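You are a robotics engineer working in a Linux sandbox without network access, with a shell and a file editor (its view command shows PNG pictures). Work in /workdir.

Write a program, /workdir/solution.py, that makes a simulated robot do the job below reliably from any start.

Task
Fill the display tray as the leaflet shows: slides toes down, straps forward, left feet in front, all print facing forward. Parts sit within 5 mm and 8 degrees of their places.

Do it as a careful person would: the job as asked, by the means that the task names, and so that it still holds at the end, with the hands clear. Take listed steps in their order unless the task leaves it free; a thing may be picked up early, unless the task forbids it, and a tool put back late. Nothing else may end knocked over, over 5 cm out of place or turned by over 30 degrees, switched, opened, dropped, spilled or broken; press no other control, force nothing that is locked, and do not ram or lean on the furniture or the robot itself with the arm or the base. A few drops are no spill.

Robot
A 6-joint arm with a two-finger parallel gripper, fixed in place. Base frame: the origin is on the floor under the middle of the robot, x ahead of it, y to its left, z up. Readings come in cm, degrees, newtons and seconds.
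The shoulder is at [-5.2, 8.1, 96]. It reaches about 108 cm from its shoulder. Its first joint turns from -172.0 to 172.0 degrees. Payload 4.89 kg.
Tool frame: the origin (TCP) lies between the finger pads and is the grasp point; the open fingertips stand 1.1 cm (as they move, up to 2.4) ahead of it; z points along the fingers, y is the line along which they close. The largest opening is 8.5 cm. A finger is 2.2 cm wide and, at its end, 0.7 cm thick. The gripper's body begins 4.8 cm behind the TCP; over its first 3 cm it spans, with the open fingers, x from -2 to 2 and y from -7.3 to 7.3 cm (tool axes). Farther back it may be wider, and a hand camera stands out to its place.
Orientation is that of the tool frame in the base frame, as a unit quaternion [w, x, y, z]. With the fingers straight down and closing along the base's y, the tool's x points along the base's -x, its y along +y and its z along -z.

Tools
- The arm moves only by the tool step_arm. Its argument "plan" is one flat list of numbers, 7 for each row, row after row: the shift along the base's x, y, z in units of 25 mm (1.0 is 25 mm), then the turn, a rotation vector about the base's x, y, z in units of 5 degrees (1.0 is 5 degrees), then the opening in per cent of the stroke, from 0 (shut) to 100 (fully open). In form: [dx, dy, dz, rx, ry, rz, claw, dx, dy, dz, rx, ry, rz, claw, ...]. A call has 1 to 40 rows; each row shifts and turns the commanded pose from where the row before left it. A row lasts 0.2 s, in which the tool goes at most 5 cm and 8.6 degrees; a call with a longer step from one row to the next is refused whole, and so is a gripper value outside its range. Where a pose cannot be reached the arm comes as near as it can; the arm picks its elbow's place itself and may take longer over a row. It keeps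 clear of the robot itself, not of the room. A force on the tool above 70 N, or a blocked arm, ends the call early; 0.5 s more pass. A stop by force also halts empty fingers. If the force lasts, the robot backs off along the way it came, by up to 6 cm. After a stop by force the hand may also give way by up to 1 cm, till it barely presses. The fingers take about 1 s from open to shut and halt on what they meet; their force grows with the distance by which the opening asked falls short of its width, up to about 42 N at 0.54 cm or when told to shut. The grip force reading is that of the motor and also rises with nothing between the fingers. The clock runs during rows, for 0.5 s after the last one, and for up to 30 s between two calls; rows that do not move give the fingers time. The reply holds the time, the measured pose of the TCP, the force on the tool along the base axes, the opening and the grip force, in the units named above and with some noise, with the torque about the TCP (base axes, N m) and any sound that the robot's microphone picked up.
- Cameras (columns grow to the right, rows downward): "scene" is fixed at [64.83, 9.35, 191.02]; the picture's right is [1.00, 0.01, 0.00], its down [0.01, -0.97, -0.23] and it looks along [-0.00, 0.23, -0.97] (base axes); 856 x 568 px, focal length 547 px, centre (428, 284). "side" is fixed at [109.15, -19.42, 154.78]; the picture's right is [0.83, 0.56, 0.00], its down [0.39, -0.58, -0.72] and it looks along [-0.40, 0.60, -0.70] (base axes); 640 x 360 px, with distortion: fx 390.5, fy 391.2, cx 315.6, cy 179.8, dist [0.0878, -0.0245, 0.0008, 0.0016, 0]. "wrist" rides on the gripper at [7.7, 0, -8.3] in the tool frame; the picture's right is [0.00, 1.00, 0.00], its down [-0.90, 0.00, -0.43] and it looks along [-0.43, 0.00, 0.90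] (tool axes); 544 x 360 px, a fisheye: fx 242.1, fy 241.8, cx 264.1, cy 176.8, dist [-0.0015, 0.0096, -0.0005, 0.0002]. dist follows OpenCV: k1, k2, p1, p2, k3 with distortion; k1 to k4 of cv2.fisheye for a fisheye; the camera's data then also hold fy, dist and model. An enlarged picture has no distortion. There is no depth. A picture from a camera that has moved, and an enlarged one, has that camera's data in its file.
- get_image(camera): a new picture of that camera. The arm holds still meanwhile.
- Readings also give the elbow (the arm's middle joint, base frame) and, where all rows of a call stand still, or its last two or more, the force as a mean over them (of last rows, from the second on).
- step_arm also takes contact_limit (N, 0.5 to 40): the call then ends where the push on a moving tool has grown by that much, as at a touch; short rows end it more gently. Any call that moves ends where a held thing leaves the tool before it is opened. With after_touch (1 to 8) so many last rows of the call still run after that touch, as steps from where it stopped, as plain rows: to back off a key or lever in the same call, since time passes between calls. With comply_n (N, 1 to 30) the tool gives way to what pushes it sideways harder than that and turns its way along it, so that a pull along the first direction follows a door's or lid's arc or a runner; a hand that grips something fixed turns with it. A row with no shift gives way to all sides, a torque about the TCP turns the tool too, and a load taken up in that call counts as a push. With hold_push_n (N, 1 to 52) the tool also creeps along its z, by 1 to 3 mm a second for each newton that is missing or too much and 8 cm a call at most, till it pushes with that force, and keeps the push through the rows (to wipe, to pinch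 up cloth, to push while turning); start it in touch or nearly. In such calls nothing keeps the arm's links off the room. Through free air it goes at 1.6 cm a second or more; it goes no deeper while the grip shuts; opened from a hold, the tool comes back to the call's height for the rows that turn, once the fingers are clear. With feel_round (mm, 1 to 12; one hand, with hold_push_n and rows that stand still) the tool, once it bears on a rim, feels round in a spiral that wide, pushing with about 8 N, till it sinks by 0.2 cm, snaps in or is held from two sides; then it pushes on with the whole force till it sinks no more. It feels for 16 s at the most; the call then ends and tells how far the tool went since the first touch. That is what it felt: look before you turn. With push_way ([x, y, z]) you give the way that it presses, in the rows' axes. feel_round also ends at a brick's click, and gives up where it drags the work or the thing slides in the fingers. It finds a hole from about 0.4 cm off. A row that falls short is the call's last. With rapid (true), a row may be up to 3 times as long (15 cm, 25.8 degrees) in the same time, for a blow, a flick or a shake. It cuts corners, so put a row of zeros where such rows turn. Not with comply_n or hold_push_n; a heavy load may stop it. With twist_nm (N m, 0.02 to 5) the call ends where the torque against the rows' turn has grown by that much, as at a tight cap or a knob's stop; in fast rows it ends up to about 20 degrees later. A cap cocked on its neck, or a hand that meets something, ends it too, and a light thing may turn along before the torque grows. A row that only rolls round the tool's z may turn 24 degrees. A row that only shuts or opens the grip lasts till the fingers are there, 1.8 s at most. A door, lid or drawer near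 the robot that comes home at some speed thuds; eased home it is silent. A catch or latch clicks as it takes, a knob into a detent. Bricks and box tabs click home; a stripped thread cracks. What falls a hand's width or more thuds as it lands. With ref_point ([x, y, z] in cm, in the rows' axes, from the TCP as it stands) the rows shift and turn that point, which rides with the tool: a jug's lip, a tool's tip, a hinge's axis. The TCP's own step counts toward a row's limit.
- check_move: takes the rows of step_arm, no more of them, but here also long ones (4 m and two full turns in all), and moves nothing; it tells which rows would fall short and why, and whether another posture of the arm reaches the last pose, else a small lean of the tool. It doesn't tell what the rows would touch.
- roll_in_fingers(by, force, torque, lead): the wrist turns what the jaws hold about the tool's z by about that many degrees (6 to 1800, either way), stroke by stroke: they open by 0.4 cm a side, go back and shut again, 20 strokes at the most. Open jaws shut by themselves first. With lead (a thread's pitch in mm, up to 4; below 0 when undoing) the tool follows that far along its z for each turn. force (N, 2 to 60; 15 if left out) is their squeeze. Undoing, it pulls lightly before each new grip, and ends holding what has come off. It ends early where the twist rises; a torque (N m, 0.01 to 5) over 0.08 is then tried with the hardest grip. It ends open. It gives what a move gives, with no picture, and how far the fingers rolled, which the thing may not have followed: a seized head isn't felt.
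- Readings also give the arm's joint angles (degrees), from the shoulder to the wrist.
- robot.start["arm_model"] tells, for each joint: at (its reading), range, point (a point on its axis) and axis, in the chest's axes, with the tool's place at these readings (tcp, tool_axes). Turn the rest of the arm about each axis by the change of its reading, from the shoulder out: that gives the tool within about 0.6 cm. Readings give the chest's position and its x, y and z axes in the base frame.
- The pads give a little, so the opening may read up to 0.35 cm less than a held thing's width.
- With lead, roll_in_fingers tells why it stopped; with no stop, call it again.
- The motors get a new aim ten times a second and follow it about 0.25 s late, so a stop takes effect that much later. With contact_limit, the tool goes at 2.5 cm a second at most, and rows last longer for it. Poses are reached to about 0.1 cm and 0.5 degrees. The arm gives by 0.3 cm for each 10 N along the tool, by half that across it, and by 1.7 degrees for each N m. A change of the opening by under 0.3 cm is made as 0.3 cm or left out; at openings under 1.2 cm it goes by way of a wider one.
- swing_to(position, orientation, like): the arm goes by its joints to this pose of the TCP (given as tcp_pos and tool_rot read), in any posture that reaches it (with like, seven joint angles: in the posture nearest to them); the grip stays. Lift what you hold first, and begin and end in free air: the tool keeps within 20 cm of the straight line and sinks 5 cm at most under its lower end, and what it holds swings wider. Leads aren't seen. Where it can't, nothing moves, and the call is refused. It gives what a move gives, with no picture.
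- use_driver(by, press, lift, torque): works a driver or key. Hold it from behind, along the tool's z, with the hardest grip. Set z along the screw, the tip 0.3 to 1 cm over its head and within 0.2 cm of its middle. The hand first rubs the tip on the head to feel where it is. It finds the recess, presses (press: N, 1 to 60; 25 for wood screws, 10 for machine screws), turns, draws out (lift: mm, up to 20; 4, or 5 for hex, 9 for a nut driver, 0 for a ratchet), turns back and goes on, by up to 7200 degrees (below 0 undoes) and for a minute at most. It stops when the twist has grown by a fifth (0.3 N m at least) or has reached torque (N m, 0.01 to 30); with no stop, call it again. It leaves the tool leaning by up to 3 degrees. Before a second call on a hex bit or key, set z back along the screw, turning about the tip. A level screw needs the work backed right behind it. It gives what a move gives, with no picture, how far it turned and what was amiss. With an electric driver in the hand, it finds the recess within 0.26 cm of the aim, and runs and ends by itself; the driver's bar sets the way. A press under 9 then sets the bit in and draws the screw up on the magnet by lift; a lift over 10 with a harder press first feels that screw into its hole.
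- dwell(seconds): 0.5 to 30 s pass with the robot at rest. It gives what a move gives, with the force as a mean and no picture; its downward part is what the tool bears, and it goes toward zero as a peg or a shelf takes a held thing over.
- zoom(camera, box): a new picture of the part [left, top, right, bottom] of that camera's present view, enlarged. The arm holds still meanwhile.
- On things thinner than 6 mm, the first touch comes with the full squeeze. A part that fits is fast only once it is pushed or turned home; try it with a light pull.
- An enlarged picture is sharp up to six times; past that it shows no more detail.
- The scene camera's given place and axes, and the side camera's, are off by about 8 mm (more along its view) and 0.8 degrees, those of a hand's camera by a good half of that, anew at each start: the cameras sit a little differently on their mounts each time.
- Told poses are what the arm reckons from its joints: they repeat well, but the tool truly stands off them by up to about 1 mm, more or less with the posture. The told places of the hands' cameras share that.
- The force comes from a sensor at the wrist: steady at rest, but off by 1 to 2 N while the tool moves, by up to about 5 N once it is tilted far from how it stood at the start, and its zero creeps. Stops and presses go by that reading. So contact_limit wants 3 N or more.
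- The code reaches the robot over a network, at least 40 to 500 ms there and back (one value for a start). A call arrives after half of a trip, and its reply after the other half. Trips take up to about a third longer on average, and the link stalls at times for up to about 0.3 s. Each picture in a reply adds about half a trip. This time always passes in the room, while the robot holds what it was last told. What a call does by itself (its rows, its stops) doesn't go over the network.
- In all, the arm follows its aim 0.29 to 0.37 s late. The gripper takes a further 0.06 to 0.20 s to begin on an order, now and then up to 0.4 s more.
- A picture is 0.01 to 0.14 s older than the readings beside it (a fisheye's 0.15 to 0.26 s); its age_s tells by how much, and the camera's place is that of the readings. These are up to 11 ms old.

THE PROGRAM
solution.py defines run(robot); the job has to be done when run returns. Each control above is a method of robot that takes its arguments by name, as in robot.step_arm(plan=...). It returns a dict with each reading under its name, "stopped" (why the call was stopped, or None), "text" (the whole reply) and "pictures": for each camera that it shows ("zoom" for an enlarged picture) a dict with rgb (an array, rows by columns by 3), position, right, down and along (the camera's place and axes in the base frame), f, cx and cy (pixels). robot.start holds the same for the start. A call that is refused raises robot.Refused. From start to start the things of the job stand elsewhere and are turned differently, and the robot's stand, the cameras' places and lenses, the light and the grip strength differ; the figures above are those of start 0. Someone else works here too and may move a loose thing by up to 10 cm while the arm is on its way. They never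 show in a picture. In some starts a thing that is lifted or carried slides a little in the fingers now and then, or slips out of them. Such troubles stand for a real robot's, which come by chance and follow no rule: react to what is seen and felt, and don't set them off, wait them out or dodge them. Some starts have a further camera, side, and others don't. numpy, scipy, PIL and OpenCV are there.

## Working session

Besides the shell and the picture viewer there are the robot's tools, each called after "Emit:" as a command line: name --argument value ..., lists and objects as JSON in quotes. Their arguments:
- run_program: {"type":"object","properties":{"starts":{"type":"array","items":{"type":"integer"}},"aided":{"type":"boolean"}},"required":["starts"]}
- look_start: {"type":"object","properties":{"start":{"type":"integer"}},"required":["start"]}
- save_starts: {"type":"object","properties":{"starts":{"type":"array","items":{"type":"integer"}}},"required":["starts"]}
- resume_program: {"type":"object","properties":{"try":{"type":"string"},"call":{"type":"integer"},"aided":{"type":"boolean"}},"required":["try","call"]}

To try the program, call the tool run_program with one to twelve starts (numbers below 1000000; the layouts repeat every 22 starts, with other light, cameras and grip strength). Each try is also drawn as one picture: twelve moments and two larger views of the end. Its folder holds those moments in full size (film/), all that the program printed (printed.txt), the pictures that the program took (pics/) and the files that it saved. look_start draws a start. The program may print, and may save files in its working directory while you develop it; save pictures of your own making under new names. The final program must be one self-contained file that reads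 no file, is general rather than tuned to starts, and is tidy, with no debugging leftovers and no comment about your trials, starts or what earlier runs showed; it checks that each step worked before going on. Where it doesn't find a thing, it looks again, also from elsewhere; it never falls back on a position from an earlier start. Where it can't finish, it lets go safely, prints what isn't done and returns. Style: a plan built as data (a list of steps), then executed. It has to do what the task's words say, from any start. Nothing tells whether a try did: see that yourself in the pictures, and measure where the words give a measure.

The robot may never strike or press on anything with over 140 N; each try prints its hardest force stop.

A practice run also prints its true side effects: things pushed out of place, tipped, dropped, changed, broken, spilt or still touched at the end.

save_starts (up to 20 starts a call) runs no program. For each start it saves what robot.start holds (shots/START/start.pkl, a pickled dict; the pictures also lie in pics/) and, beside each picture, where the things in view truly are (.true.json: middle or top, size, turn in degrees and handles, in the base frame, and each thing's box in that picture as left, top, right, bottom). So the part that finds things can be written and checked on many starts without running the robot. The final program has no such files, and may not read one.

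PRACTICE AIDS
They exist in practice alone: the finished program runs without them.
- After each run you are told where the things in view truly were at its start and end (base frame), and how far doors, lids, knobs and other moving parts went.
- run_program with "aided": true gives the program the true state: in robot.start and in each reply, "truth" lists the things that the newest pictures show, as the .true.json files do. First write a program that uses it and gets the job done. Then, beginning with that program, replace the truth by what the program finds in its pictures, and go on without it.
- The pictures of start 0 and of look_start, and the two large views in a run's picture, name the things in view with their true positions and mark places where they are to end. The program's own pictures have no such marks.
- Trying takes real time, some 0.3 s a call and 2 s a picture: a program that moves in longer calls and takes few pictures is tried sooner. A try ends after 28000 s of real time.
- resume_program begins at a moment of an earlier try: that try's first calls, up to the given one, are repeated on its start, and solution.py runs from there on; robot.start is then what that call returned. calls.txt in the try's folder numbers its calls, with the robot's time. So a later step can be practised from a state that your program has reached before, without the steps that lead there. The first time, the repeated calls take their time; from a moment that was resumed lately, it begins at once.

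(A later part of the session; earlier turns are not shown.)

```bash
cd /workdir; cat src/e_parts.py
```

```text
# ---------------------------------------------------------------------------------------- the tray

def yaw_of(pose):
    return bearing(pose[:3, 0])


def on_table(pose):
    return shift(*at(pose)[:2], TABLE) @ turn(Z, yaw_of(pose))


def face_grip(x, depth, flip=0, lean=0, tilt=0):
    """The tool's pose on an upright flat thing, with the pads on its faces, depth under its top.

    The tool leans within the thing's plane, and tilts out of it.
    """
    tool = shift(x, 0, -depth) @ DOWN @ turn(Z, flip) @ shift(z=-fingertip(0.3))
    return about((x, 0, 0.9 - depth), turn(Y, lean) @ turn(X, tilt)) @ tool


def hook_grip(x, depth, flip, lean, tilt):
    """A tilted grip and its opening: one fingertip comes down on the card's face, and the other passes its edge."""
    sine, cosine = abs(np.sin(np.radians(tilt))), np.cos(np.radians(tilt))
    bite, extra = depth / cosine**0.75, max(0, abs(tilt) - 35) / 22
    gap = 1.7 + (bite - 0.5) * sine + extra
    tip = shift(0, -np.sign(tilt) * extra / 2, 0.3 * sine - bite / 2 * cosine)
    return shift(x, 0, -bite / 2) @ turn(Y, lean) @ turn(X, tilt) @ tip @ DOWN @ turn(Z, flip) @ shift(z=-fingertip(gap)), gap


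def tipped(pose, pivot, grip, spare=0.5):
    """The pose of an upright thing, tipped forward about a point as far as the arm's reach asks."""
    poses = [pose @ about(pivot, turn(X, angle)) for angle in range(40)]
    return next((pose for pose in poses if solve_arm(pose @ grip)[1] >= spare), poses[-1])


class Tray(Thing):
    def __init__(self, cell):
        super().__init__(cell, *TRAY_WALLS)

    def look(self, azimuth, pitch, distance, radius, roll=0.0, spot=(0, 0, RIM)):
        return self.cell.look(apply(self.pose, spot), yaw_of(self.pose) + 90 + azimuth, pitch, distance, radius, roll)

    def sight(self, view):
        """Take the tray's rough pose from a wide view. Returns whether it shows there."""
        view.camera.balance([view])
        middle = at(view.pose) + view.pose[:3, 2] * (TABLE - at(view.pose)[2]) / view.pose[2, 2]
        (score, pose), = scan([view], TRAY_PATTERN, middle, 55, bearing(outward(middle)) + np.arange(-180, 0, 4), 0.6)
        self.locate(pose)
        return score > 0.4

    def calibrate(self):
        """Learn from several views of the tray how the hand's camera is mounted. Returns the views if they fit."""
        camera = self.cell.wrist
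        views = [self.look(azimuth, pitch, distance, 20, roll) for azimuth, pitch, distance, roll in
                 ((0, 35, 36, 0), (0, 5, 32, 0), (0, 12, 32, -80), (-70, 35, 32, 0), (70, 35, 32, 0))]
        camera.balance(views)
        (_, pose), = scan(views, TRAY_PATTERN, at(self.pose), 12, yaw_of(self.pose) + np.arange(-20, 21, 2), 0.3)
        error = np.zeros(6)
        for cues, reaches in ((tray_outline, (1.5, 1, 0.6, 0.4, 0.3)), (tray_rim, (0.25, 0.2, 0.15, 0.1, 0.1, 0.1))):
            numbers, share = adjust(views, cues, lambda v, view: inv(view.told @ nudge(error + v[6:])) @ pose @ nudge(v),
                                    ON_TABLE + (0.5, 0.5, 0.9, 0.6, 0.6, 0.6), reaches)
            pose, error = pose @ nudge(numbers), error + numbers[6:]
        self.locate(pose)
        if share > 0.45:
            camera.error = error
            return views

    def track(self, *views):
        """Bring the pose up to date. Returns False if the tray is not about where it was."""
        riders = [thing for thing in self.cell.things if thing.base in (self, self.cell.arm)]
        boxes = [box for thing in riders for box in thing.boxes(self.pose)]
        rough = fit(views, unhidden(tray_outline, boxes), self.pose, (0.5, 0.5, 0, 0, 0, 2), (0.8, 0.5, 0.3))[0]
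        pose, share = max((fit(views, unhidden(tray_rim, boxes), start, (0.2, 0.2, 0, 0, 0, 1), (0.25, 0.15, 0.1, 0.1))
                           for start in (self.pose, rough)), key=share_of)
        if share > 0.3:
            self.locate(pose)
        return share > 0.3

    def find(self):
        """Look where the tray was last seen, then round that place from other sides."""
        if self.track(self.look(0, 5, 30, 19)):
            return
        last = self.pose
        for azimuth in (0, 40, -40):
            views = [self.look(azimuth, pitch, 44, 30) for pitch in (5, 35)]
            for _, pose in scan(views, TRAY_PATTERN, at(last), 22, yaw_of(last) + np.arange(-46, 47, 2), 0.3, 2):
                self.locate(fit(views, tray_outline, pose, ON_TABLE, (1.5, 1, 0.6))[0])
                if self.track(self.look(0, 5, 30, 19)):
                    return
                self.locate(last)
        raise Trouble("the tray is not to be found")

    def views(self, angles, distance, radius, spot=(0, 0, RIM)):
        """Views of a spot of the tray, with the tray's pose brought up to date."""
        for _ in range(2):
            views = [self.look(*pair, distance, radius, spot=spot) for pair in angles]
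            if self.track(*views):
                break
            self.find()
        return views

    def drag(self, way):
        """Take the tray by its front wall and slide it over the table."""
        cell, wall = self.cell, shift(0, WALL / 2 - TRAY_Y, RIM) @ face_grip(0, 2.2)
        cell.travel(shift(z=5) @ self.pose @ wall, 2.4)
        if not self.track(cell.snap(apply(self.pose, (0, 0, RIM)), 25)) or cell.lower(self.pose @ wall) > 0.5:
            raise Trouble("the fingers did not get onto the tray's wall")
        cell.arm.grip(0)
        cell.go(straight(cell.arm.pose, shift(*way) @ cell.arm.pose, 0.4))
        self.locate(shift(*way) @ self.pose)
        cell.arm.grip(2.4)
        cell.rise(6)
        self.find()


# --------------------------------------------------------------------------------------- the parts

@dataclass(eq=False)
class Hold:
    """A way to take a part: the tool's pose in the part's frame, the opening, and the part's width there."""
    pose: np.ndarray
    gap: float
    width: float = 0.3
    cost: float = 0.0


class Part(Thing):
    """A thing that is found, taken, put on its seat and looked at there.

    One that has fallen, or is not found where it should be, is astray: it is sought in any pose,
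    and picked up by whichever of its holds the hand has room for.
    """

    stages = ()                                  # paths of (height over the seat, aim behind it), each after a look
    aims = ((0, 0), (0, 0), (-0.1, 0), (0.1, 0))  # further behind and aside, try by try
    release = 1.5                                # by how much the fingers open there
    ends = (-1, 0.5)                             # between which heights over its end the last path has to stop
    tolerance = (0.45, 0.45, 0.5, 7, 7, 7)       # along and about its own axes
    least_share = 0.33                           # of its edges, that has to show on the seat
    lying = np.eye(4)                            # how it is best laid on the table
    caution = 0                                  # how much more the last bit of room round the fingers counts
    sag = 1.2                                    # how much higher than planned the table may keep the fingers

    def __init__(self, cell, name, seat, *bounds):
        super().__init__(cell, *bounds)
        self.name, self.tray, self.seat = name, cell.tray, seat
        self.middle = (self.bounds.min((0, 1)) + self.bounds.max((0, 1))) / 2
        self.home = self.hold = None             # where it stood when it was taken, and by which hold
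        self.ready = False                       # whether it can go to its seat as it is held
        self.tare = 0.0                          # what the wrist felt before it took the part
        self.astray = self.done = False
        self.tried = []                          # tool poses that it was sought with in vain, or picked up with astray

    @property
    def grip(self):
        return inv(self.local)

    @property
    def target(self):
        return self.tray.pose @ self.seat

    def locate(self, pose, base=None, astray=False):
        super().locate(pose, base)
        self.astray = astray

    def ease(self):
        return 0.0

    def advance(self):
        """Take the next step toward the seat. Returns whether the part sits well."""
        if self.astray:
            self.rescue()
        elif self.base is None:
            self.take()
        elif self.base is not self.tray and self.ready:
            self.put()
        elif self.base is not self.tray:
            self.set_down()
        elif not self.sits() and not self.astray:
            self.mend()
        return self.done

    def find(self):
        """Look where the part was last seen, then wider and from other sides."""
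        if self.pose is not None and self.examine(self.pose):
            return
        for views in self.cell.lookouts(self):
            if any(self.examine(pose) for pose in self.candidates(views)):
                return
        self.astray = self.pose is not None
        raise Trouble("it is not to be found")

    def in_sight(self, cues, pose):
        """The cues, without what other things hide of the part at this pose."""
        return unhidden(cues, self.cell.obstacles(self, seen_from=pose))

    def approach(self, tool, gap):
        """Come in along the fingers, gently."""
        arm, start = self.cell.arm, drawn_in(tool @ shift(z=-5), 0.5)
        self.cell.travel(start, gap)
        self.tare = arm.load()
        arm.follow(straight(start, tool, 0.5), touch=6)
        if norm(at(arm.pose) - at(tool)) > 0.6:
            arm.follow(straight(arm.pose, start, 1.0))
            raise Trouble("the fingers met something on their way to it")

    def seize(self, hold, ready):
        self.hold, self.ready = hold, ready
        self.locate(self.pose, self.cell.arm)
        self.cell.arm.grip(0)

    def goal(self, height, behind=0.0, aside=0.0):
        """The tool's pose that has the held part this far over and behind its seat, and along its own x."""
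        return shift(*(height * Z + behind * self.tray.pose[:3, 1])) @ self.target @ shift(aside) @ self.grip

    @property
    def entry(self):
        return self.goal(*self.stages[0][0])

    def bring(self):
        self.cell.travel(drawn_in(self.entry, 0.5))

    def put(self):
        """Lower the part to its seat. Where it catches, lift it, look again and aim a little differently."""
        self.bring()
        for aim in self.aims:
            if all(self.feed(stage, *aim) for stage in self.stages):
                return self.let_go(self.target, self.tray)
            self.cell.rise(max(0, (at(self.entry) - at(self.cell.arm.pose))[2]), 1.0)
        self.ready = False
        raise Trouble("it catches on its way in")

    def feed(self, stage, further, aside):
        self.align()
        start, *path = (self.goal(height, behind + further, aside) for height, behind in stage)
        self.cell.arm.settle(start)
        low, high = self.ends if stage is self.stages[-1] else Part.ends
        return low < self.cell.lower(*path) < high

    def let_go(self, pose, base=None):
        self.cell.arm.grip(self.hold.width + self.release)
        self.locate(pose, base)
        self.cell.rise(6.5)

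    def judge(self, views):
        """Measure the part on its seat, and note whether it sits well. Returns its pose and the share that shows."""
        pose, share = self.measure(views)
        error = inv(self.target) @ pose
        self.done = share > self.least_share and all(abs(np.r_[at(error), rotation_vector(error)]) < self.tolerance)
        return pose, share

    def sits(self):
        """Look at the part on its seat, and tell whether it sits well."""
        spot = np.maximum(at(self.seat), (-99, -99, RIM))
        pose, share = self.judge(self.tray.views(self.checks, 28, 18, spot))
        if self.done or share > (0.7 if self.astray else self.least_share):
            self.locate(pose, self.tray)
        else:
            self.locate(self.pose, astray=True)
        return self.done

    def seize_seated(self):
        hold = max(self.mendings, key=lambda hold: reachable(self.pose @ hold.pose, 0))
        self.approach(self.pose @ hold.pose, hold.gap)
        self.seize(hold, True)

    def mend(self):
        """Lift out a part that is only nearly seated, to put it in again."""
        self.seize_seated()
        self.cell.rise(self.stages[0][0][0], 1.0)

    def rescue(self):
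        """See whether the part has fallen onto its seat or back to where it stood. If not, seek it and pick it up."""
        def near(pose):
            return pose is not None and norm((at(pose) - at(self.pose))[:2]) < 8

        if near(self.target):
            self.sits()
        if not self.astray or near(self.home) and self.examine(self.home):
            return
        self.hunt()
        if self.lies_well() and self.examine(on_table(self.pose)):
            return
        hold, tool = self.best_hold()
        self.tried.append(tool)
        self.approach(tool, hold.gap)
        self.pick_up(hold)

    def pick_up(self, hold):
        self.seize(hold, False)
        self.cell.rise(4, 0.5)

    def lies_well(self):
        return False

    def hunt(self):
        """Find the part round the place where it was lost, however it lies."""
        cell, size = self.cell, norm(self.bounds.max((0, 1)) - self.middle)
        seeds = [shift(z=-share * self.height_at(self.pose)) @ self.pose for share in (0, 0.4, 0.8, 1.2)]
        spot = np.r_[apply(self.pose, self.middle)[:2], TABLE + 5]
        flips = [about(self.middle, turn(*flip)) for flip in ((X, 0), (X, 180), (Y, 180), (Z, 180), (Y, 90), (Y, -90))]
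        boxes = cell.obstacles(self)
        decoys = [box for part in cell.parts.values() if part is not self and part.pose is not None
                  and self.colour and part.colour == self.colour for box in part.boxes()]
        for azimuths, distance, radius in (((-100, -45, 0, 45, 100), 40, 24), ((-70, 0, 20, 70), 48, 40)):
            wide = cell.look_about(spot, azimuths, 40, distance, radius)
            for rough in Hunt(self.appearance, wide, boxes, decoys).best(seeds, 2):
                views = cell.look_about(apply(rough, self.middle), (80, 10, 0, -80), 42, 20 + size, 3 + 1.2 * size)
                hunt = Hunt(self.appearance, views, boxes, decoys)
                poses = hunt.best([rough @ flip for flip in flips], 3)
                fits = [fit(views, self.in_sight(self.loose_cues, pose), pose, (1, 1, 1, 8, 8, 8))
                        for pose in [rough, *poses[1:]] + [poses[0] @ flip for flip in flips]]
                pose, share = max(fits, key=lambda item: item[1] + hunt.score(item[0][None])[0])
                if share > 0.45 and hunt.score(pose[None])[0] > 0.1:
                    return self.locate(pose, astray=True)
        raise Trouble("it is not to be found")

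    def leaves_room(self, grip, gap):
        """Whether the open hand stays clear of the part itself."""
        balls = hand_balls(gap)
        return all(distance_to(apply(grip, balls[:, :3]), [(np.eye(4), *box) for box in self.bounds]) > balls[:, 3])
< truncated lines 323-498 >
...nd_leave(pose)
            self.astray = True
            raise Trouble("something else came up with it")

    def footings(self):
        return self.cell.bare_spots(self)

    def held_side(self):
        """The edge over which the fingers reach."""
        def remoteness(side):
            tool = inv(self.rim(side)[0]) @ self.grip @ shift(z=fingertip(0.3))
            return 3 * tool[2, 2] - at(tool)[2] + abs(side) / 100
        return min((0, 90, -90, 180), key=remoteness)

    def stand_down(self, stand, grips):
        """Lower the held card, posed as stand, onto a footing where the hand has room for these grips. Returns that."""
        cell, body = self.cell, apply(stand, self.points(2))
        tools, boxes = [stand @ grip for grip in (self.grip, *grips)], cell.obstacles(self.holder)
        for least, spot in product((2, 0.8), self.footings()):
            if (all(cell.room(shift(z=z) @ spot @ tool, 2.5) > least for tool in tools for z in (0, 7))
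                    and distance_to(apply(spot, body), boxes).min() > 0.4):
                cell.travel(shift(z=7) @ spot @ tools[0])
                for ground in (spot, on_table(spot)):
                    if (left := cell.lower(shift(z=-0.5) @ ground @ tools[0], limit=9)) > 0.2:
                        break
                if left > 5:
                    raise Trouble("it met something over the table")
                return ground
        raise Trouble("there is no room to stand it")

    def set_down(self):
        """Stand the card on the table and slide the loosened fingers along its edge: to the corner that is nearer
        the top or, on the top edge, to the usual hold."""
        if self.symmetric and self.local[1, 1] < 0:
            self.local = self.local @ turn(Z, 180)
        cell, side = self.cell, self.held_side()
        rim, half, across = self.rim(side)
        flip, way = 180 * (self.local[1, 1] < 0), -np.sign(side)
        x, depth = (way * (half - 1.4), 2.1) if side else self.pinch
        level, askew, final = (rim @ face_grip(x, depth, flip, *angles) for angles in ((0, 0), (0, 32), (45 * way, 0)))
        path, stand = straight(self.grip, level, 0.8, 4), shift(z=across) @ inv(rim)
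        spot = self.stand_down(stand, [level, askew, final])
        cell.arm.grip(1.3)
        self.locate(spot @ stand, astray=True)
        cell.go([self.pose @ tool for tool in path])
        cell.arm.grip(2.5)
        cell.go(straight(cell.arm.pose, self.pose @ askew, 0.8, 4))
        self.locate(spot @ shift(self.sight_standing(spot, stand)) @ stand, astray=True)
        cell.go(straight(cell.arm.pose, self.pose @ final, 0.8, 4))
        self.seize(self.usual, not side)
        cell.rise(3)

    def sight_standing(self, spot, stand):
        """How far along its lower edge the card stands from the spot. It may lean between the open fingers."""
        view = self.cell.snap(apply(self.cell.arm.pose, (4, 0, 6)), 12)

        def fitted(guess):
            numbers, share = adjust([view], self.loose_cues, lambda v, _: inv(view.pose) @ spot @ nudge(guess + v) @ stand,
                                    (0.7, 0.4, 0, 3, 0, 3), (0.7, 0.5, 0.3, 0.2, 0.12, 0.12))
            return share, guess[0] + numbers[0]

        share, offset = max(map(fitted, grid(span(-2, 2, 0.8), [0], [0], (-4, 0, 4), [0], [0])))
        return offset if share > 0.4 else 0


class Divider(Card):
    symmetric = True

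    def __init__(self, cell, name, seat, holder, half, slots):
        super().__init__(cell, name, seat @ shift(z=FLOOR + DIVIDER_HEIGHT), holder, card_ring(half, DIVIDER_HEIGHT, 0), slots)
        self.cues, self.seated_cues = divider_cues(half), divider_cues(half, 2)

    def examine(self, pose):
        views = [self.cell.look(at(pose) - Z, yaw_of(pose) + azimuth, *rest) for azimuth, *rest in self.looks]
        (_, pose), = scan(views, divider_pattern(self.half), at(pose), 1.6, yaw_of(pose) + span(-4, 4, 0.5), 0.07)
        pose = pose @ shift(z=STAND + self.height)
        pose, share = fit(views, self.in_sight(self.cues, pose), pose, (1, 1, 0, 0, 0, 3), (0.5, 0.3, 0.2, 0.12, 0.12))
        if share > 0.6:
            self.stand(pose)
        return share > 0.6


class LongDivider(Divider):
    looks = ((90, 40, 27, 17), (90, 0, 27, 17))
    pinch = (3.4, 2.5)
    usual = Hold(face_grip(*pinch), 2.5)
    stages = ([(11.4, 0), (6.6, 0)], [(6.6, 0), (-0.1, 0)])
    tolerance = (0.45, 0.45, 0.5, 5, 1.5, 1.5)

    def __init__(self, cell, name, stand):
        super().__init__(cell, name, shift(0, DIVIDER_Y), stand, LONG, LONG_SLOTS)

    def rescue(self):
        """Nothing keeps this card plumb in the tray, so it is put in anew even if it has fallen onto its seat."""
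        super().rescue()
        if self.done:
            self.done = False
            self.mend()

    def footings(self):
        """While the slides fill the table, the card is best stood across the top of its holder."""
        top = self.holder.pose @ shift(z=HOLDER_HEIGHT)
        return [top @ turn(Z, flip + angle) for angle in (10, -10, 20, -20) for flip in (0, 180)] + super().footings()

    def candidates(self, views):
        found = scan(views, divider_pattern(LONG), at(self.tray.pose), 35, np.arange(180), 0.14, 3)
        return [pose @ turn(Z, 0 if pose[:3, 1] @ outward(at(pose)) > 0 else 180) @ shift(z=STAND + self.height)
                for _, pose in found]


class ShortDivider(Divider):
    looks = ((-80, 35, 24, 11), (0, 5, 22, 11))
    pinch = (-2.5, 2.2)
    usual = Hold(face_grip(*pinch), 1.8)
    stages = ([(11.4, 0), (-0.1, 0)],)

    def __init__(self, cell, name, column, rack):
        super().__init__(cell, name, shift(column * COLUMN, DIVIDER_Y) @ turn(Z, 90), rack, SHORT, SHORT_SLOTS)
        self.in_rack = shift(0, -column * RACK_PITCH, STAND + DIVIDER_HEIGHT)

    def racked(self):
        return [part for part in self.cell.parts.values()
                if isinstance(part, ShortDivider) and part.base is None and (part is self or not part.astray)]

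    def candidates(self, views):
        pattern = divider_pattern(SHORT, [at(part.in_rack)[1] for part in self.racked()])
        yaws = yaw_of(self.tray.pose) + np.arange(-10, 150, 2)
        return [pose @ self.in_rack for _, pose in scan(views, pattern, at(self.tray.pose), 60, yaws, 0.14, 3)]

    def stand(self, pose):
        self.holder.locate(pose @ inv(self.in_rack))
        for part in self.racked():
            part.locate(self.holder.pose @ part.in_rack)


class Header(Card):
    symmetric, pinch = False, (0, 2.8)
    usual = Hold(face_grip(*pinch), 4.0)
    cues = seated_cues = staticmethod(header_cues)
    tolerance = (0.45, 0.7, 0.45, 5, 3, 3)
    stages = ([(8, -0.2), (5.0, -0.2)], [(5.0, 0.08), (-0.7, 0.08)])
    aims, ends = ((0, 0), (0, 0), (-0.15, 0), (0, 0.25), (0, -0.25)), (0.15, 3.5)

    def __init__(self, cell, name, stand):
        super().__init__(cell, name, shift(0, SLOT_Y, SLOT_FLOOR + HEADER_HEIGHT), stand,
                         card_ring(HEADER, HEADER_HEIGHT, 1.3), [], HEADER_FRONT)

    def candidates(self, views):
        found = scan(views, HEADER_PATTERN, at(self.tray.pose), 40, yaw_of(self.tray.pose) + np.arange(-70, 70, 2), 0.3)
        return [pose @ shift(z=STAND + self.height) for _, pose in found]

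    def examine(self, pose):
        views = [self.cell.look(at(pose) - 5 * Z, yaw_of(pose) + azimuth, pitch, 34, 19)
                 for azimuth, pitch in ((75, 50), (110, 25))]
        (_, pose), = scan(views, HEADER_PATTERN, at(pose), 3, yaw_of(pose) + span(-6, 6, 1), 0.2)
        pose = pose @ shift(z=STAND + self.height)
        pose, share = fit(views, self.in_sight(self.cues, pose), pose, (1, 1, 0.1, 2, 0, 4),
                          (1, 0.7, 0.5, 0.3, 0.2, 0.12))
        if share > 0.55:
            self.stand(pose)
        return share > 0.55

    def reached(self, foot, spare=0.5):
        """The tool's pose that has the card's lower edge at foot, with the card tipped as far as the reach asks."""
        return tipped(foot @ shift(z=self.height), -self.height * Z, self.grip, spare) @ self.grip

    def goal(self, *aim):
        return self.reached(super().goal(*aim) @ self.local @ shift(z=-self.height))

    def feed(self, stage, *aim):
        """A card that has slid down in the fingers meets the wall in front of its slot early, and so shows how far."""
        fed = super().feed(stage, *aim)
        slid = at(inv(self.target) @ self.pose)[2] - (RIM - SLOT_FLOOR)
        if not fed and stage is self.stages[0] and slid < 2.3:
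            self.local = self.local @ shift(z=-slid)
        return fed

    def bring(self):
        """Lift the card and come in from behind, over the back wall."""
        end = self.target @ shift(0, 0.2, 8.8 - self.height)
        foot = self.pose @ shift(z=-self.height)
        beside, behind, _ = apply(inv(end), at(foot))
        if behind < -2 or abs(beside) > 25:
            foot = end @ shift(0, 4, 2)
            self.cell.travel(self.reached(foot, 0.8))
        start = shift(z=at(foot)[2] - TABLE) @ on_table(foot)
        above = shift(z=max(0, at(end)[2] - at(start)[2])) @ start
        self.cell.go([self.reached(foot, 0.8) for foot in straight(start, above, 1.5) + straight(above, end, 1.5, 3)])


# --------------------------------------------------------------------------------------- the clips

def end_grip(height, width, tilt=0, flip=0):
    """Across a clip's width, with the fingertips at this height, and the tool tilted toward the front."""
    tool = shift(z=height) @ DOWN @ turn(Z, 90 + flip) @ shift(z=-fingertip(width))
    return Hold(about((0, 0, height + 0.6), turn(X, tilt)) @ tool, width + 1.4, width)


class Rail(Thing):
    """The clips sit in a row on its blade, with the star at the right end."""

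    def __init__(self, cell):
        super().__init__(cell, ((-14, -2, 0), (14, 2, 1)), ((-14, -0.4, 0), (14, 0.4, CLIP_ON_RAIL)))

    def inspect(self):
        """Look along the rail, and lay it through the clips. Returns the view, and their rough poses by colour."""
        view = self.cell.look(at(self.pose) + 3 * Z, yaw_of(self.pose) + 90, 45, 26, 19)
        yaws = yaw_of(self.pose) + span(-24, 24, 6)
        found = {colour: pose for colour in (*COLUMNS, "red") for score, pose in
                 scan([view], clip_pattern(colour), at(self.pose), 16, yaws, 0.15) if score > 0.6}
        if "red" in found:
            ways = [-apply(inv(found["red"]), at(pose)) for pose in found.values()]
            way = max((way for way in ways if way[0] > 8 and abs(bearing(way)) < 15), key=norm, default=X)
            self.locate(found["red"] @ turn(Z, bearing(way)) @ shift(-2 * RAIL_PITCH))
        return view, found


class Clip(Upright):
    usual = Hold(face_grip(0, 0.75), 2.4, 0.7)
    mendings = [end_grip(-CLIP_BLOCK - 0.05, 2 * CLIP_HALF, 0, flip) for flip in (0, 180)]
    across = (-1.8, 2 * CLIP_HALF)               # where, and how wide, it is taken when it lies astray
    stages = ([(3.4, -0.3), (2.15, -0.3), (2.15, 0.12), (1.3, 0.12)],)
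    checks, ends, release = ((0, 50),), (-1, 0.3), 0.6
    play = (0.04, 0.2, 0.6, 0, 6, 1)
    lying, footprint = turn(X, -90), (10, 10)

    def __init__(self, cell, name, colour, seat, rail):
        body = np.vstack(clip_parts(colour))
        super().__init__(cell, name, seat @ shift(z=CLIP_BLOCK), rail, (body.min(0), body.max(0)))
        self.colour, self.appearance = colour, clip_appearance(colour)
        self.cues = self.loose_cues = clip_cues(colour)

    def candidates(self, views):
        yaws = yaw_of(self.tray.pose) + np.arange(-90, 90, 10)
        (_, star), = scan(views, clip_pattern("red"), at(self.tray.pose), 45, yaws, 0.2)
        self.holder.locate(star @ shift(-2 * RAIL_PITCH))
        return [star @ shift(z=CLIP_ON_RAIL)]

    def stand(self, pose):
        self.locate(pose)

    def examine(self, _):
        """Look for the clip along the rail."""
        view, found = self.holder.inspect()
        if (pose := found.get(self.colour)) is None:
            return False
        views = [view, self.cell.look(at(pose) + 4 * Z, yaw_of(pose) + 180, 12, 18, 6)]
        (_, pose), = scan(views, clip_pattern(self.colour), at(pose), 1.5, yaw_of(pose) + span(-9, 9, 3), 0.1)
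        pose, share = fit(views, self.cues, pose @ shift(z=CLIP_ON_RAIL), (1, 1, 0, 0, 0, 6),
                          (0.4, 0.3, 0.2, 0.12, 0.12))
        if share > 0.45:
            self.locate(pose)
        return share > 0.45

    def align(self):
        close = self.cell.snap(at(self.pose) - 2 * Z, 6)
        if not self.tray.track(close, self.cell.snap(at(self.pose), 30)):
            raise Trouble("the tray has moved")
        play = self.play if self.hold is self.usual else (0.05, 0.2, 0.3, 4, 0, 0)
        local, share = fit([close], self.cues, self.local, play, (0.7, 0.4, 0.3, 0.2, 0.12, 0.08), held=True)
        self.local = local if share > 0.4 else self.local

    def measure(self, views):
        return fit(views, lambda eye: [(self.colour, CLIP_FACE)], self.target, (0.7, 0, 0.7, 0, 4, 0),
                   (1.4, 0.8, 0.5, 0.3, 0.2, 0.12))

    def mend(self):
        """A clip that stays high stands on the strap of the slide behind it. Any other is slid along the wall."""
        if at(self.local)[2] > at(self.seat)[2] + 0.3:
            return self.cell.parts[f"{self.colour} left slide"].push_back()
        self.local[2, 3] = at(self.seat)[2]
        self.seize_seated()
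        self.cell.lower(self.goal(0), limit=8)
        self.let_go(self.target, self.tray)

    def fits_seat(self, grip):
        return -0.05 < grip[1, 2] < 0.8 and grip[2, 2] < 0

    @cached_property
    def holds(self):
        holds = [end_grip(*self.across, tilt, flip) for tilt in range(-165, 181, 15) for flip in (0, 180)]
        return [replace(hold, cost=0 if self.fits_seat(hold.pose) else 0.5 + self.laid(hold.pose)[0][0] / 25)
                for hold in holds if self.laid(hold.pose)]

    def seize(self, hold, ready):
        super().seize(hold, self.fits_seat(hold.pose))

    def set_down(self):
        self.lay(self.rest())
        self.astray = True


class Star(Clip):
    """The header leans either way in its slot, so the star's long leg first pushes it to the back."""

    usual = Hold(face_grip(0, -1.4), 2.4, 0.7)
    mendings, mend = [usual], Part.mend
    across = (STAR_MIDDLE - 0.6, 2 * STAR_RADIUS)
    stages = ([(3.4, -0.7), (2.15, -0.7), (2.15, 0.45), (1.0, 0.45), (-0.7, 0.15)],)
    ends, tolerance = (0.3, 1.2), (0.45, 0.7, 0.45, 8, 8, 8)

    def __init__(self, cell, name, rail):
        super().__init__(cell, name, "red", shift(STAR_X, SLOT_Y, SLOT_FLOOR + HEADER_HEIGHT), rail)

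    def goal(self, *aim):
        return tipped(super().goal(*aim) @ self.local, -2.2 * Z, self.grip) @ self.grip

    def measure(self, views):
        return fit(views, self.cues, self.target, (0.7, 0.1, 0.7, 0, 4, 0), (1.4, 0.8, 0.5, 0.3, 0.2, 0.12))
```

```bash
cd /workdir; sed -n 318,502p src/e_parts.py
```

```text
    def leaves_room(self, grip, gap):
        """Whether the open hand stays clear of the part itself."""
        balls = hand_balls(gap)
        return all(distance_to(apply(grip, balls[:, :3]), [(np.eye(4), *box) for box in self.bounds]) > balls[:, 3])

    def times_tried(self, tool):
        return sum(norm(at(tool) - at(other)) < 3 and tool[:3, 2] @ other[:3, 2] > 0.9 for other in self.tried)

    def costs(self):
        return [hold.cost for hold in self.holds]

    def best_hold(self):
        """The hold for which the hand has most room, and the tool's pose for it."""
        def worth(room):
            return room + self.caution * min(room, 0.3)

        cell, options = self.cell, []
        for hold, cost in zip(self.holds, self.costs()):
            tool = self.pose @ hold.pose
            if tool[2, 2] > -0.25 or not reachable(tool) or (rise := dip(tool, hold.gap, hold.width)) > self.sag:
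                continue
            tool = shift(z=rise) @ tool
            options.append((cost + 0.6 * (1 + tool[2, 2]) + 0.3 * rise + 0.5 * self.times_tried(tool), hold, tool))
        best = (-99, None, None)
        for cost, hold, tool in sorted(options, key=lambda option: option[0]):
            way = [(pose, hold.gap) for pose in (tool, tool @ shift(z=-2.5), tool @ shift(z=-5))]
            way += [(tool, gap) for gap in span(hold.width, hold.gap, 0.8)[:-1]]
            room = 0.8
            for pose, gap in way + [(shift(z=4) @ way[2][0], hold.gap)]:
                if worth(room) - cost > best[0]:
                    room = min(room, cell.room(drawn_in(pose, 0.5), gap, self))
            if room > -0.6 and worth(room) - cost > best[0]:
                best = (worth(room) - cost, hold, tool)
        if best[1] is None:
            raise Trouble("the hand has no room to take it")
        return best[1:]

    def laid(self, grip):
        """The ways to lay the part down from this grip, the truest first; from a slanting one it topples flat."""
        poses = [turn(axis, angle) @ self.lying @ shift(*-self.middle)
                 for angle in (0, 25, -25, 50, -50, 65, -65) for axis in (X, Y)]
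        return [(k, pose) for k, pose in enumerate(poses) if k != 1 and (pose @ grip)[2, 2] < -0.3]

    def rest(self):
        """A pose on bare table in which the hand can leave the part."""
        spots = self.cell.bare_spots(self)
        for (_, laid), spot in product(self.laid(self.grip), spots[::1 + len(spots) // 600]):
            pose = shift(z=-self.height_at(spot @ laid)) @ spot @ laid
            rise = dip(pose @ self.grip, self.hold.gap)
            if rise < 1.5 and self.cell.room(shift(z=rise) @ pose @ self.grip, self.hold.gap) > 1.5:
                return shift(z=rise) @ pose
        raise Trouble("there is no room to lay it down")

    def lay(self, pose):
        cell = self.cell
        cell.travel(drawn_in(shift(z=4) @ pose @ self.grip, 0.5))
        cell.lower(pose @ self.grip, limit=4)
        self.open_and_leave(pose)

    def open_and_leave(self, pose):
        arm = self.cell.arm
        arm.grip(self.hold.gap)
        self.locate(pose)
        self.cell.go([drawn_in(tool, 0.5) for tool in straight(arm.pose, arm.pose @ shift(z=-6), 1.5)])


class Upright(Part):
    """A flat part that stands upright in a holder and is pinched by its faces."""

    checks = ((0, 5), (25, 45))
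    play = (0.05, 0.2, 0.05, 0, 0.3, 0.5)        # how far it may seem to lie off its grip

    def __init__(self, cell, name, seat, holder, *bounds):
        super().__init__(cell, name, seat, *bounds)
        self.holder, self.half, self.height = holder, self.bounds[..., 0].max(), -self.bounds[..., 2].min()

    def take(self):
        self.find()
        cell, grip, self.home = self.cell, self.usual.pose, self.pose
        fingers = at(grip @ shift(z=fingertip(0.3)))
        cell.travel(tipped(shift(z=4.5) @ self.pose, fingers, grip) @ grip, self.usual.gap)
        view = cell.snap(at(self.pose), 9)
        pose, share = fit([view], self.cues, self.pose, (0.1, 0.5, 0, 0, 0, 1), (0.4, 0.3, 0.2, 0.12))
        if share < 0.4:
            raise Trouble("it has moved")
        if cell.lower(tipped(pose, fingers, grip) @ grip) > 0.5:
            raise Trouble("the fingers met something over it")
        self.locate(tipped(pose, (0, -1.8, TABLE - at(pose)[2]), grip, 1.3))
        cell.go(straight(cell.arm.pose, self.pose @ grip, 0.5, 1.5))
        self.seize(self.usual, True)
        cell.go(straight(cell.arm.pose, cell.arm.pose @ shift(z=-3), 1.0))

    def seize(self, hold, ready):
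        """The pads turn the part square to themselves, and bring it to the middle."""
        super().seize(hold, ready)
        across = max(self.local[:3, :2].T, key=lambda axis: abs(axis[1]))
        axis = np.cross(across * np.sign(across[1]), Y)
        self.local = about((0, 0, 1.5), turn(unit(axis), np.degrees(np.arcsin(norm(axis))))) @ self.local
        self.local[1, 3] = 0

    def align(self):
        """Measure the held part and the tray in one picture, so that the camera's errors cancel."""
        view = self.cell.snap(at(self.pose) - self.height * Z, 30)
        if not self.tray.track(view):
            raise Trouble("the tray has moved")
        local, share = fit([view], self.cues, self.local, self.play, (0.3, 0.2, 0.12, 0.08), held=True)
        self.local = local if share > 0.4 else self.local


# --------------------------------------------------------------------------------------- the cards

class Card(Upright):
    LEANS, TILTS = (0, 25, -25, 45, -45), (0, 18, -18, 35, -35, 50, -50)
    colour, caution, sag, ends = None, 3, 0.15, (-1, 3)
    aims = ((0, 0), (0, 0.25), (0, -0.25), (-0.1, 0), (0.1, 0))

    def __init__(self, cell, name, seat, holder, ring, slots, front=None):
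        half, _, bottom = ring[2]
        super().__init__(cell, name, seat, holder, ((-half, -0.2, bottom), (half, 0.2, 0)))
        self.appearance, self.loose_cues = card_appearance(ring, slots, front), card_cues(ring, slots, bool(front))
        self.footprint, self.mendings = (2 * half + 2, 5), [self.usual]

    @property
    def least_share(self):
        """One edge of a card that has fallen flat on the tray can look like the top of a seated one."""
        return 0.7 if self.astray else 0.47

    def stand(self, pose):
        self.locate(pose)
        self.holder.locate(on_table(pose))

    def measure(self, views):
        return fit(views, self.seated_cues, self.target, (0.5, 0.5, 0.5, 4, 4, 4))

    def rim(self, side):
        """The middle of the edge that lies this many degrees round from the top, half its length, and the way across."""
        half, across = (self.half, self.height) if side % 180 == 0 else (self.height / 2, 2 * self.half)
        return shift(z=-self.height / 2) @ turn(Y, side) @ shift(z=across / 2), half, across

    @cached_property
    def holds(self):
        holds = []
        for side in (0, 90, -90, 180):
            rim, half, _ = self.rim(side)
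            places = [(x, depth) for depth in (1.9, 1.0) for x in span(depth - half, half - depth, 2 + half / 8)]
            for (x, depth), flip, lean, tilt in product(places, (0, 180), self.LEANS, self.TILTS):
                pose, gap = hook_grip(x, depth, flip, lean, tilt)
                cost = abs(side) / 400 + abs(x) / 50 + abs(lean) / 300 + abs(tilt) / 70 + (1.9 - depth) / 3
                if self.leaves_room(rim @ pose, gap):
                    holds.append(Hold(rim @ pose, gap, cost=cost))
        return holds

    def jam(self):
        """The card's lowest corner and, if it stands a little askew between the tray's walls, by how much."""
        corner = min(self.points(99), key=lambda point: apply(self.pose, point)[2])
        x, y, z = self.pose[2, :3]
        skew = (np.degrees(np.arctan2(x, z)) + 45) % 90 - 45
        inside = all(abs(apply(inv(self.tray.pose) @ self.pose, corner)) < (TRAY_X + 0.3, TRAY_Y, RIM))
        return corner, skew * (inside and abs(y) < 0.35 and abs(skew) < 12)

    def costs(self):
        """A jammed card is taken near its high end."""
        pull = 0.5 if self.jam()[1] else 0
        return [hold.cost - pull * at(self.pose @ hold.pose)[2] for hold in self.holds]

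    def pick_up(self, hold):
        """Push a jammed card plumb before lifting it. If something else comes up with a card, put both back."""
        cell, pose, (corner, skew) = self.cell, self.pose, self.jam()
        arm, start = cell.arm, cell.arm.pose
        most = self.tare + CARD_WEIGHT * 2 * self.half * self.height + 1.3
        self.seize(hold, False)
        if skew:
            cell.lower(self.pose @ about(corner, turn(Y, skew)) @ self.grip, limit=15)
        for height in (2, 2 + max(0, self.height_at(pose) - self.height_at(self.pose))):
            cell.rise(height, 0.5)
            if overloaded := arm.load() > most:
                break
        if overloaded or arm.width > hold.width + 0.2:
            cell.lower(start, limit=8)
            self.open_and_leave(pose)
            self.astray = True
            raise Trouble("something else came up with it")

    def footings(self):
```

```bash
cd /workdir; cat src/c_things.py
```

```text
# --------------------------------------------------------------------------------------- things

TABLE = 74.0
ON_TABLE = (3, 3, 0, 0, 0, 15)                   # spread of a pose that only slides and turns

# The tray's origin lies on the table under its middle, with x to the right and y to the rear.
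TRAY_X, TRAY_Y, WALL, RIM, BACK_RIM, FLOOR = 13.75, 6.1, 0.3, 10.1, 11.3, 0.4
TRAY_PARTS = [corners((-TRAY_X, -TRAY_Y, 0), (TRAY_X, TRAY_Y, RIM)),
              corners((WALL - TRAY_X, TRAY_Y - WALL, 0), (TRAY_X - WALL, TRAY_Y, BACK_RIM))]
TRAY_WALLS = [((-TRAY_X, y0, 0), (TRAY_X, y1, z)) for y0, y1, z in
              ((-TRAY_Y, TRAY_Y, FLOOR), (-TRAY_Y, WALL - TRAY_Y, RIM), (5.1, 5.4, RIM), (TRAY_Y - WALL, TRAY_Y, BACK_RIM))]
TRAY_WALLS += [((x, -TRAY_Y, 0), (x + WALL, TRAY_Y, RIM)) for x in (-TRAY_X, TRAY_X - WALL)]
TRAY_RIM = np.vstack(
    [strip(np.array([-13, y, z]), np.array([13, y, z]), Y) for y, z in ((-5.95, RIM), (5.25, RIM), (5.95, BACK_RIM))]
    + [strip(np.array([x, -5.6, RIM]), np.array([x, 4.9, RIM]), X, step=0.25) for x in (-13.6, 13.6)])
TRAY_PATTERN = [("blue", z, -13.5, 13.5, -5.9, 5.9, 0.3) for z in (1, RIM)]
TRAY_PATTERN += [("blue", z, -13.5, 13.5, -6.1, -5.8, 0.15) for z in (1, RIM - 0.5)]
TRAY_PATTERN += [("blue", RIM, *side, 0.1) for side in ((-13.7, -13.4, -6, 6), (13.4, 13.7, -6, 6))]
TRAY_PATTERN += [("blue", BACK_RIM - 0.3, -13.5, 13.5, 5.7, 6.0, 0.1)]
TRAY_PATTERN += [("blue", z, *side, -0.1) for z in (1, RIM) for side in
                 ((-15.5, -14.2, -6, 6), (14.2, 15.5, -6, 6), (-13, 13, -8, -6.6), (-13, 13, 7.2, 8.5))]


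def tray_outline(eye):
    return [("blue", outline(TRAY_PARTS, eye, 0.5))]


def tray_rim(eye):
    return [("rim", TRAY_RIM)]


# A slide's origin lies under its middle, with y toward the toe. Rows of a right sole: y, left and right side.
SOLE = np.array([(-7.43, -0.4, 0.4), (-7.2, -1.1, 1.05), (-6.9, -1.55, 1.5), (-6.5, -1.85, 1.8), (-6, -2.05, 2.0),
                 (-5, -2.2, 2.17), (-3, -2.2, 2.2), (-1.3, -2.33, 2.33), (0, -2.55, 2.5), (2, -2.9, 2.78),
                 (3.5, -2.97, 2.8), (5, -2.9, 2.6), (6, -2.62, 2.22), (6.5, -2.35, 1.9), (7, -1.85, 1.4),
                 (7.28, -1.35, 0.9), (7.45, -0.65, 0.25)])


def slide_parts(foot):
    """The heel, the forefoot and the strap as convex parts."""
    rim = np.vstack([SOLE[:, [2, 0]], SOLE[::-1, [1, 0]]])
    inward = unit(np.roll(rim, -1, 0) - np.roll(rim, 1, 0))[:, ::-1] * (-1, 1)
    spring = 0.055 * np.maximum(rim[:, 1] - 4.3, 0) ** 2
    rings = np.array([np.c_[rim + inset * inward, z + spring] for z, inset in
                      ((0.05, 0.6), (0.45, 0.22), (0.9, 0.02), (1.35, 0), (1.7, 0.13), (1.95, 0.4))])
    arc = np.radians(np.arange(0, 181, 15))
    rise = np.sin(arc) ** 0.8
    strap = np.vstack([np.c_[x + half * np.cos(arc), y + lean * rise, 1.6 + (top - 1.6) * rise] for x, half, y, lean, top in
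                       ((0, 2.38, -1.3, 0.45, 4.72), (-0.08, 2.78, 4.1, -0.35, 3.55))])
    parts = [rings[:, rim[:, 1] <= -3].reshape(-1, 3), rings[:, abs(rim[:, 1] + 2) < 1.1].reshape(-1, 3),
             rings[:, rim[:, 1] > -2].reshape(-1, 3), strap]
    return [part * (1 if foot == "right" else -1, 1, 1) for part in parts]


SLIDE_PARTS = {foot: slide_parts(foot) for foot in ("left", "right")}


def slide_pattern(colour):
    inside = [(-1.8, 1.8, -7, -1.5, 0.45), (-2.4, 2.4, -1.5, 6.5, 0.55)]
    outside = [(-3.6, -2.8, -7, -2), (2.8, 3.6, -7, -2), (-4.4, -3.6, 0, 7), (3.6, 4.4, 0, 7), (-2, 2, -9, -8),
               (-2, 2, 8, 9)]
    return [(colour, 1.7, *patch) for patch in inside] + [(colour, 1.7, *patch, -0.12) for patch in outside]


def slide_cues(colour, foot):
    return lambda eye: [(colour, outline(SLIDE_PARTS[foot], eye))]


def slide_appearance(colour, foot):
    rim = np.vstack([SOLE[[0, 3, 5, 7, 9, 11, 13, 16]][:, [side, 0]] for side in (1, 2)])
    rim = np.c_[rim, np.zeros(len(rim))] * (1 if foot == "right" else -1, 1, 1)
    inside = [0.95 * rim + 0.5 * Z, 0.95 * rim + 1.6 * Z, SLIDE_PARTS[foot][3][2::2] - 0.15 * Z]
    beside = [rim * (1.4, 1.15, 1) + Z, grid([0], [-6, -3, 6.5], [-2, 5]), grid([-3, 3], [1], [-1.5, 5.5])]
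    return Appearance([(colour, np.vstack(inside))], [(colour, np.vstack(beside))])


def read_foot(view, pose):
    """How well the print on a slide's heel matches each of the two words."""
    def sharpened(image):
        return image - cv2.GaussianBlur(image, (0, 0), 4)

    heel = sharpened(view.flattened(view.channel("bright"), pose @ shift(0, -5.8, 1.4), 50, 0.04)[::-1])
    match = {}
    for foot, size in (("left", (56, 16)), ("right", (57, 13))):
        word = cv2.putText(np.zeros((120, 500), np.uint8), foot.upper(), (20, 100), cv2.FONT_HERSHEY_SIMPLEX, 3, 255, 11)
        x, y, w, h = cv2.boundingRect(word)
        word = cv2.resize(word[y:y + h, x:x + w].astype(np.float32), size, interpolation=cv2.INTER_AREA)
        word = -cv2.GaussianBlur(np.pad(word, ((1, 1), (0, 0))), (0, 0), 0.8)[:, 7:-7]
        match[foot] = cv2.matchTemplate(heel[32:70, 18:83], sharpened(word), cv2.TM_CCOEFF_NORMED).max()
    return match


# Cards, clips and the star stand upright: the origin is the middle of the top edge, x runs along it
# and the print faces -y.
LONG, SHORT, HEADER = 13.4, 5.4, 13.3            # half lengths
DIVIDER_HEIGHT, HEADER_HEIGHT, HOLDER_HEIGHT, STAND = 9.5, 16.55, 2.4, 0.5
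CARD_WEIGHT = 0.0012                             # N for each square cm
COLUMN, RACK_PITCH, DIVIDER_Y = 6.8, 3.5, -0.35
LONG_SLOTS, SHORT_SLOTS = [(x, -0.6, -4.7) for x in (-COLUMN, 0, COLUMN)], [(0, -4.8, -8.9)]


def card_ring(half, height, cut):
    """The corners of a card, in order. Those at the top are cut off."""
    side = np.array([(half - cut, 0, 0), (half, 0, -cut), (half, 0, -height)])
    return np.vstack([side, side[::-1] * (-1, 1, 1)])


def card_appearance(ring, slots, front=None):
    """Slots are rows of x and the heights of their two ends."""
    half, _, bottom = ring[2]
    marks = [edge(a, b, Y, 2.2 + half / 12) for a, b in zip(ring, np.roll(ring, -1, 0)) if norm(b - a) > 1]
    marks += [edge((x, 0, a), (x, 0, b), Y, 1.5) for x, a, b in slots]
    plain = [("plain", grid(half * np.array([-0.88, -0.63, -0.25, 0.25, 0.63, 0.88]), [0],
                            bottom * np.array([0.12, 0.37, 0.63, 0.88])))]
    return Appearance(front or plain, plain, np.vstack(marks))


def card_cues(ring, slots, printed):
    """All the edges of a card that lies in the open."""
    body = np.vstack([ring - 0.15 * Y, ring + 0.15 * Y])
    marks = [strip(np.array([x, 0, a]), np.array([x, 0, b]), X, 0.34, 0.25) for x, a, b in slots]
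    return lambda eye: [("hues", np.vstack([outline([body], eye, 0.4), *marks]))] + (header_print(eye) if printed else [])


def card_ends(half, eye, top, bottom):
    """Marks along the upright edges of a card, between two heights."""
    marks = outline([corners((-half, -0.15, bottom), (half, 0.15, top))], eye, 0.15)
    return marks[(marks[:, 2] > bottom + 0.01) & (abs(marks[:, 0]) > half - 0.01)]


def divider_cues(half, depth=7.0):
    top = strip(-X * (half - 0.2), X * (half - 0.2), Y)

    def cues(eye):
        marks = [card_ends(half, eye, 0, -depth)]
        if half == LONG and abs(eye[1]) > 6:
            marks += [strip(np.array([x, 0, -1.0]), np.array([x, 0, -3.5]), X, 0.34, 0.3) for x in (-COLUMN, 0, COLUMN)]
        return [("bright", top), ("hues", np.vstack(marks))]
    return cues


def divider_pattern(half, rows=(0,)):
    height, share = STAND + DIVIDER_HEIGHT, 1 / len(rows)
    patches = [(-half, half, -0.1, 0.1, 1), (-half, half, -0.7, -0.4, -0.5), (-half, half, 0.4, 0.7, -0.5),
               (-half - 2, -half - 0.4, -0.1, 0.1, -0.15), (half + 0.4, half + 2, -0.1, 0.1, -0.15)]
    return [("line", height, x0, x1, y + y0, y + y1, weight * share) for y in rows for x0, x1, y0, y1, weight in patches]


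HEADER_PATTERN = [("red", 14.2, -6, 6, -0.3, 0.3, 1.2), ("blue", 5.5, -12.5, 12.5, -0.3, 0.3, 0.2),
                  ("blue", 7.2, -12.5, 12.5, -0.3, 0.3, 0.3)]
HEADER_PATTERN += [("grey", z, -12.5, 12.5, -0.2, 0.2, 0.2) for z in (9.9, 12.3, 16.3)]
HEADER_PATTERN += [(name, z, x - 0.5, x + 0.5, -0.3, 0.3, weight) for side in (-1, 1) for name, z, x, weight in
                   (("blue", 7.2, side * 12.4, 0.1), ("blue", 7.2, side * 14, -0.1), ("red", 14.2, side * 8.3, -0.3))]


def wave(height, swing, crest, period):
    x = np.arange(-12.8, 13, 0.4)
    points = np.c_[x, np.full_like(x, -0.15), height + swing * np.cos(2 * np.pi * (x - crest) / period)]
    way = unit(np.gradient(points, axis=0))
    return np.c_[points, way, np.cross(way, Y)]


HEADER_FRONT = [("grey", grid([-11.5, -9, 9, 11.5], [0], [-1.4, -4, -6.8])),
                ("blue", grid([-12, -7, -2.3, 2.3, 7, 12], [0], [-11, -15.2]))]
HEADER_TOP = strip(-X * 11.8, X * 11.8, Y)
HEADER_WAVES = np.vstack([wave(-8.15, 0.4, 2.2, 8.87), wave(-9.7, 0.3, 5.0, 6.65)])
HEADER_LOGO = np.vstack([edge((-6.6, -0.15, -1.9), (-6.6, -0.15, -4), -X, 0.15),
                         edge((6.65, -0.15, -2.9), (6.65, -0.15, -4), X, 0.15)])


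def header_print(eye):
    return [("hues", HEADER_WAVES), ("red", HEADER_LOGO)] if eye[1] < -3.5 else []


def header_cues(eye):
    sides = card_ends(HEADER, eye, -1.3, -10.5)
    return [("hues", np.vstack([HEADER_TOP, sides[sides[:, 2] < -1.4]]))] + header_print(eye)


# The origin of a clip, and of the star, is the top of the block that joins its legs.
CLIP_HALF, CLIP_BLOCK, CLIP_ON_RAIL, RAIL_PITCH, STAR_MIDDLE, STAR_RADIUS = 1.8, 0.4, 4.6, 5.5, 1.85, 2.25


def clip_body(half):
    return np.array([(x, y, z) for x in (-half, half) for y, z in ((-0.35, 0), (0.35, 0), (0.35, -2.2), (-0.35, -3))])


STAR_PARTS = [clip_body(1.0)] + [
    np.array([(r * np.sin(np.radians(a)), y, STAR_MIDDLE + r * np.cos(np.radians(a))) for y in (-0.15, 0.15)
              for r, a in ((0, 0), (1.75, k - 18), (STAR_RADIUS, k), (1.75, k + 18))]) for k in range(0, 360, 36)]


def clip_parts(colour):
    return STAR_PARTS if colour == "red" else [clip_body(CLIP_HALF)]


def clip_cues(colour):
    return lambda eye: [(colour, outline(clip_parts(colour), eye, 0.12))]


def clip_appearance(colour):
    body, *rays = clip_parts(colour)
    inside, beside = ([body.mean(0) + share * (body - body.mean(0)) for share in shares] for shares in
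                      ((0.9, 0.5), ((1.5, 1, 0.6), (1.5, 1, 1.5))))
    if rays:
        ring = np.array([ray[2] for ray in rays]) * (1, 0, 1) - STAR_MIDDLE * Z
        inside.append(0.8 * ring + STAR_MIDDLE * Z)
        beside = [beside[0], 1.3 * ring[ring[:, 2] > -1] + STAR_MIDDLE * Z]
    return Appearance([(colour, np.vstack(inside))], [(colour, np.vstack(beside))])


def clip_pattern(colour):
    half, top = 1.0 if colour == "red" else CLIP_HALF, CLIP_ON_RAIL
    pattern = [(top - 0.3, 0.2 - half, half - 0.2, -0.2, 0.2, 0.5), (top - 2.4, 0.2 - half, half - 0.2, -0.4, -0.2, 0.5),
               (top - 4, -half, half, -0.9, -0.4, -0.3)]
    pattern += [(top - 1.5, x - 0.5, x + 0.5, -0.3, 0.1, -0.25) for x in (-half - 0.9, half + 0.9)]
    if colour == "red":
        pattern += [(top + 3.0, -1, 1, -0.1, 0.1, 0.3), (top + 0.8, -1.5, 1.5, -0.1, 0.1, 0.3)]
    pattern += [(top + (4.6 if colour == "red" else 0), -half, half, 0.9, 1.8, -0.3)]
    return [(colour, *patch) for patch in pattern]


CLIP_FACE = np.vstack([edge((-1.7, -0.35, -3), (1.7, -0.35, -3), -Z, 0.12)]
                      + [edge((side * CLIP_HALF, -0.35, -0.7), (side * CLIP_HALF, -0.35, -2.9), side * X, 0.12)
                         for side in (-1, 1)])

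# The leaflet leans back from the middle of its lower edge.
LEAFLET_BOUNDS = [((-22.5, 0.55 * z - 0.5, 0), (22.5, 24, z + 4)) for z in range(0, 25, 4)]
LEAFLET_PATTERN = [("wood", 0, -21, 21, -2.5, -0.5, 1), ("grey", 0, -21, 21, 0.5, 2.5, 1), ("wood", 9, -20, 20, 4, 6, -1),
                   ("grey", 0, -30, -22.5, 0.5, 2.5, -0.7), ("grey", 0, -21, -17, 0.5, 2.5, 0.4),
                   ("blue", 9, -20, 20, 4, 12, 2)]

# Steel plates for another job lie beyond the rack. The origin is the middle of their left edge.
PLATES_BOUNDS = ((-0.5, -24, 0), (30, 24, 2.8))
PLATES_PATTERN = [("grey", 2, 0.5, 3, -14, 14, 1), ("grey", 2, -3.5, -1, -14, 14, -1.3)]

# What the leaflet shows, in the tray's frame.
COLUMNS = {"pink": -1.5 * COLUMN, "green": -0.5 * COLUMN, "orange": 0.5 * COLUMN, "purple": 1.5 * COLUMN}
SHORT_SIDES = {"left": -1, "middle": 0, "right": 1}
SOLE_Y = {"right": 4.82, "left": -0.75}          # where the soles stand: right feet behind, left feet in front
SLOT_Y, SLOT_FLOOR, STAR_X = 5.6, 5.6, 10.1
```

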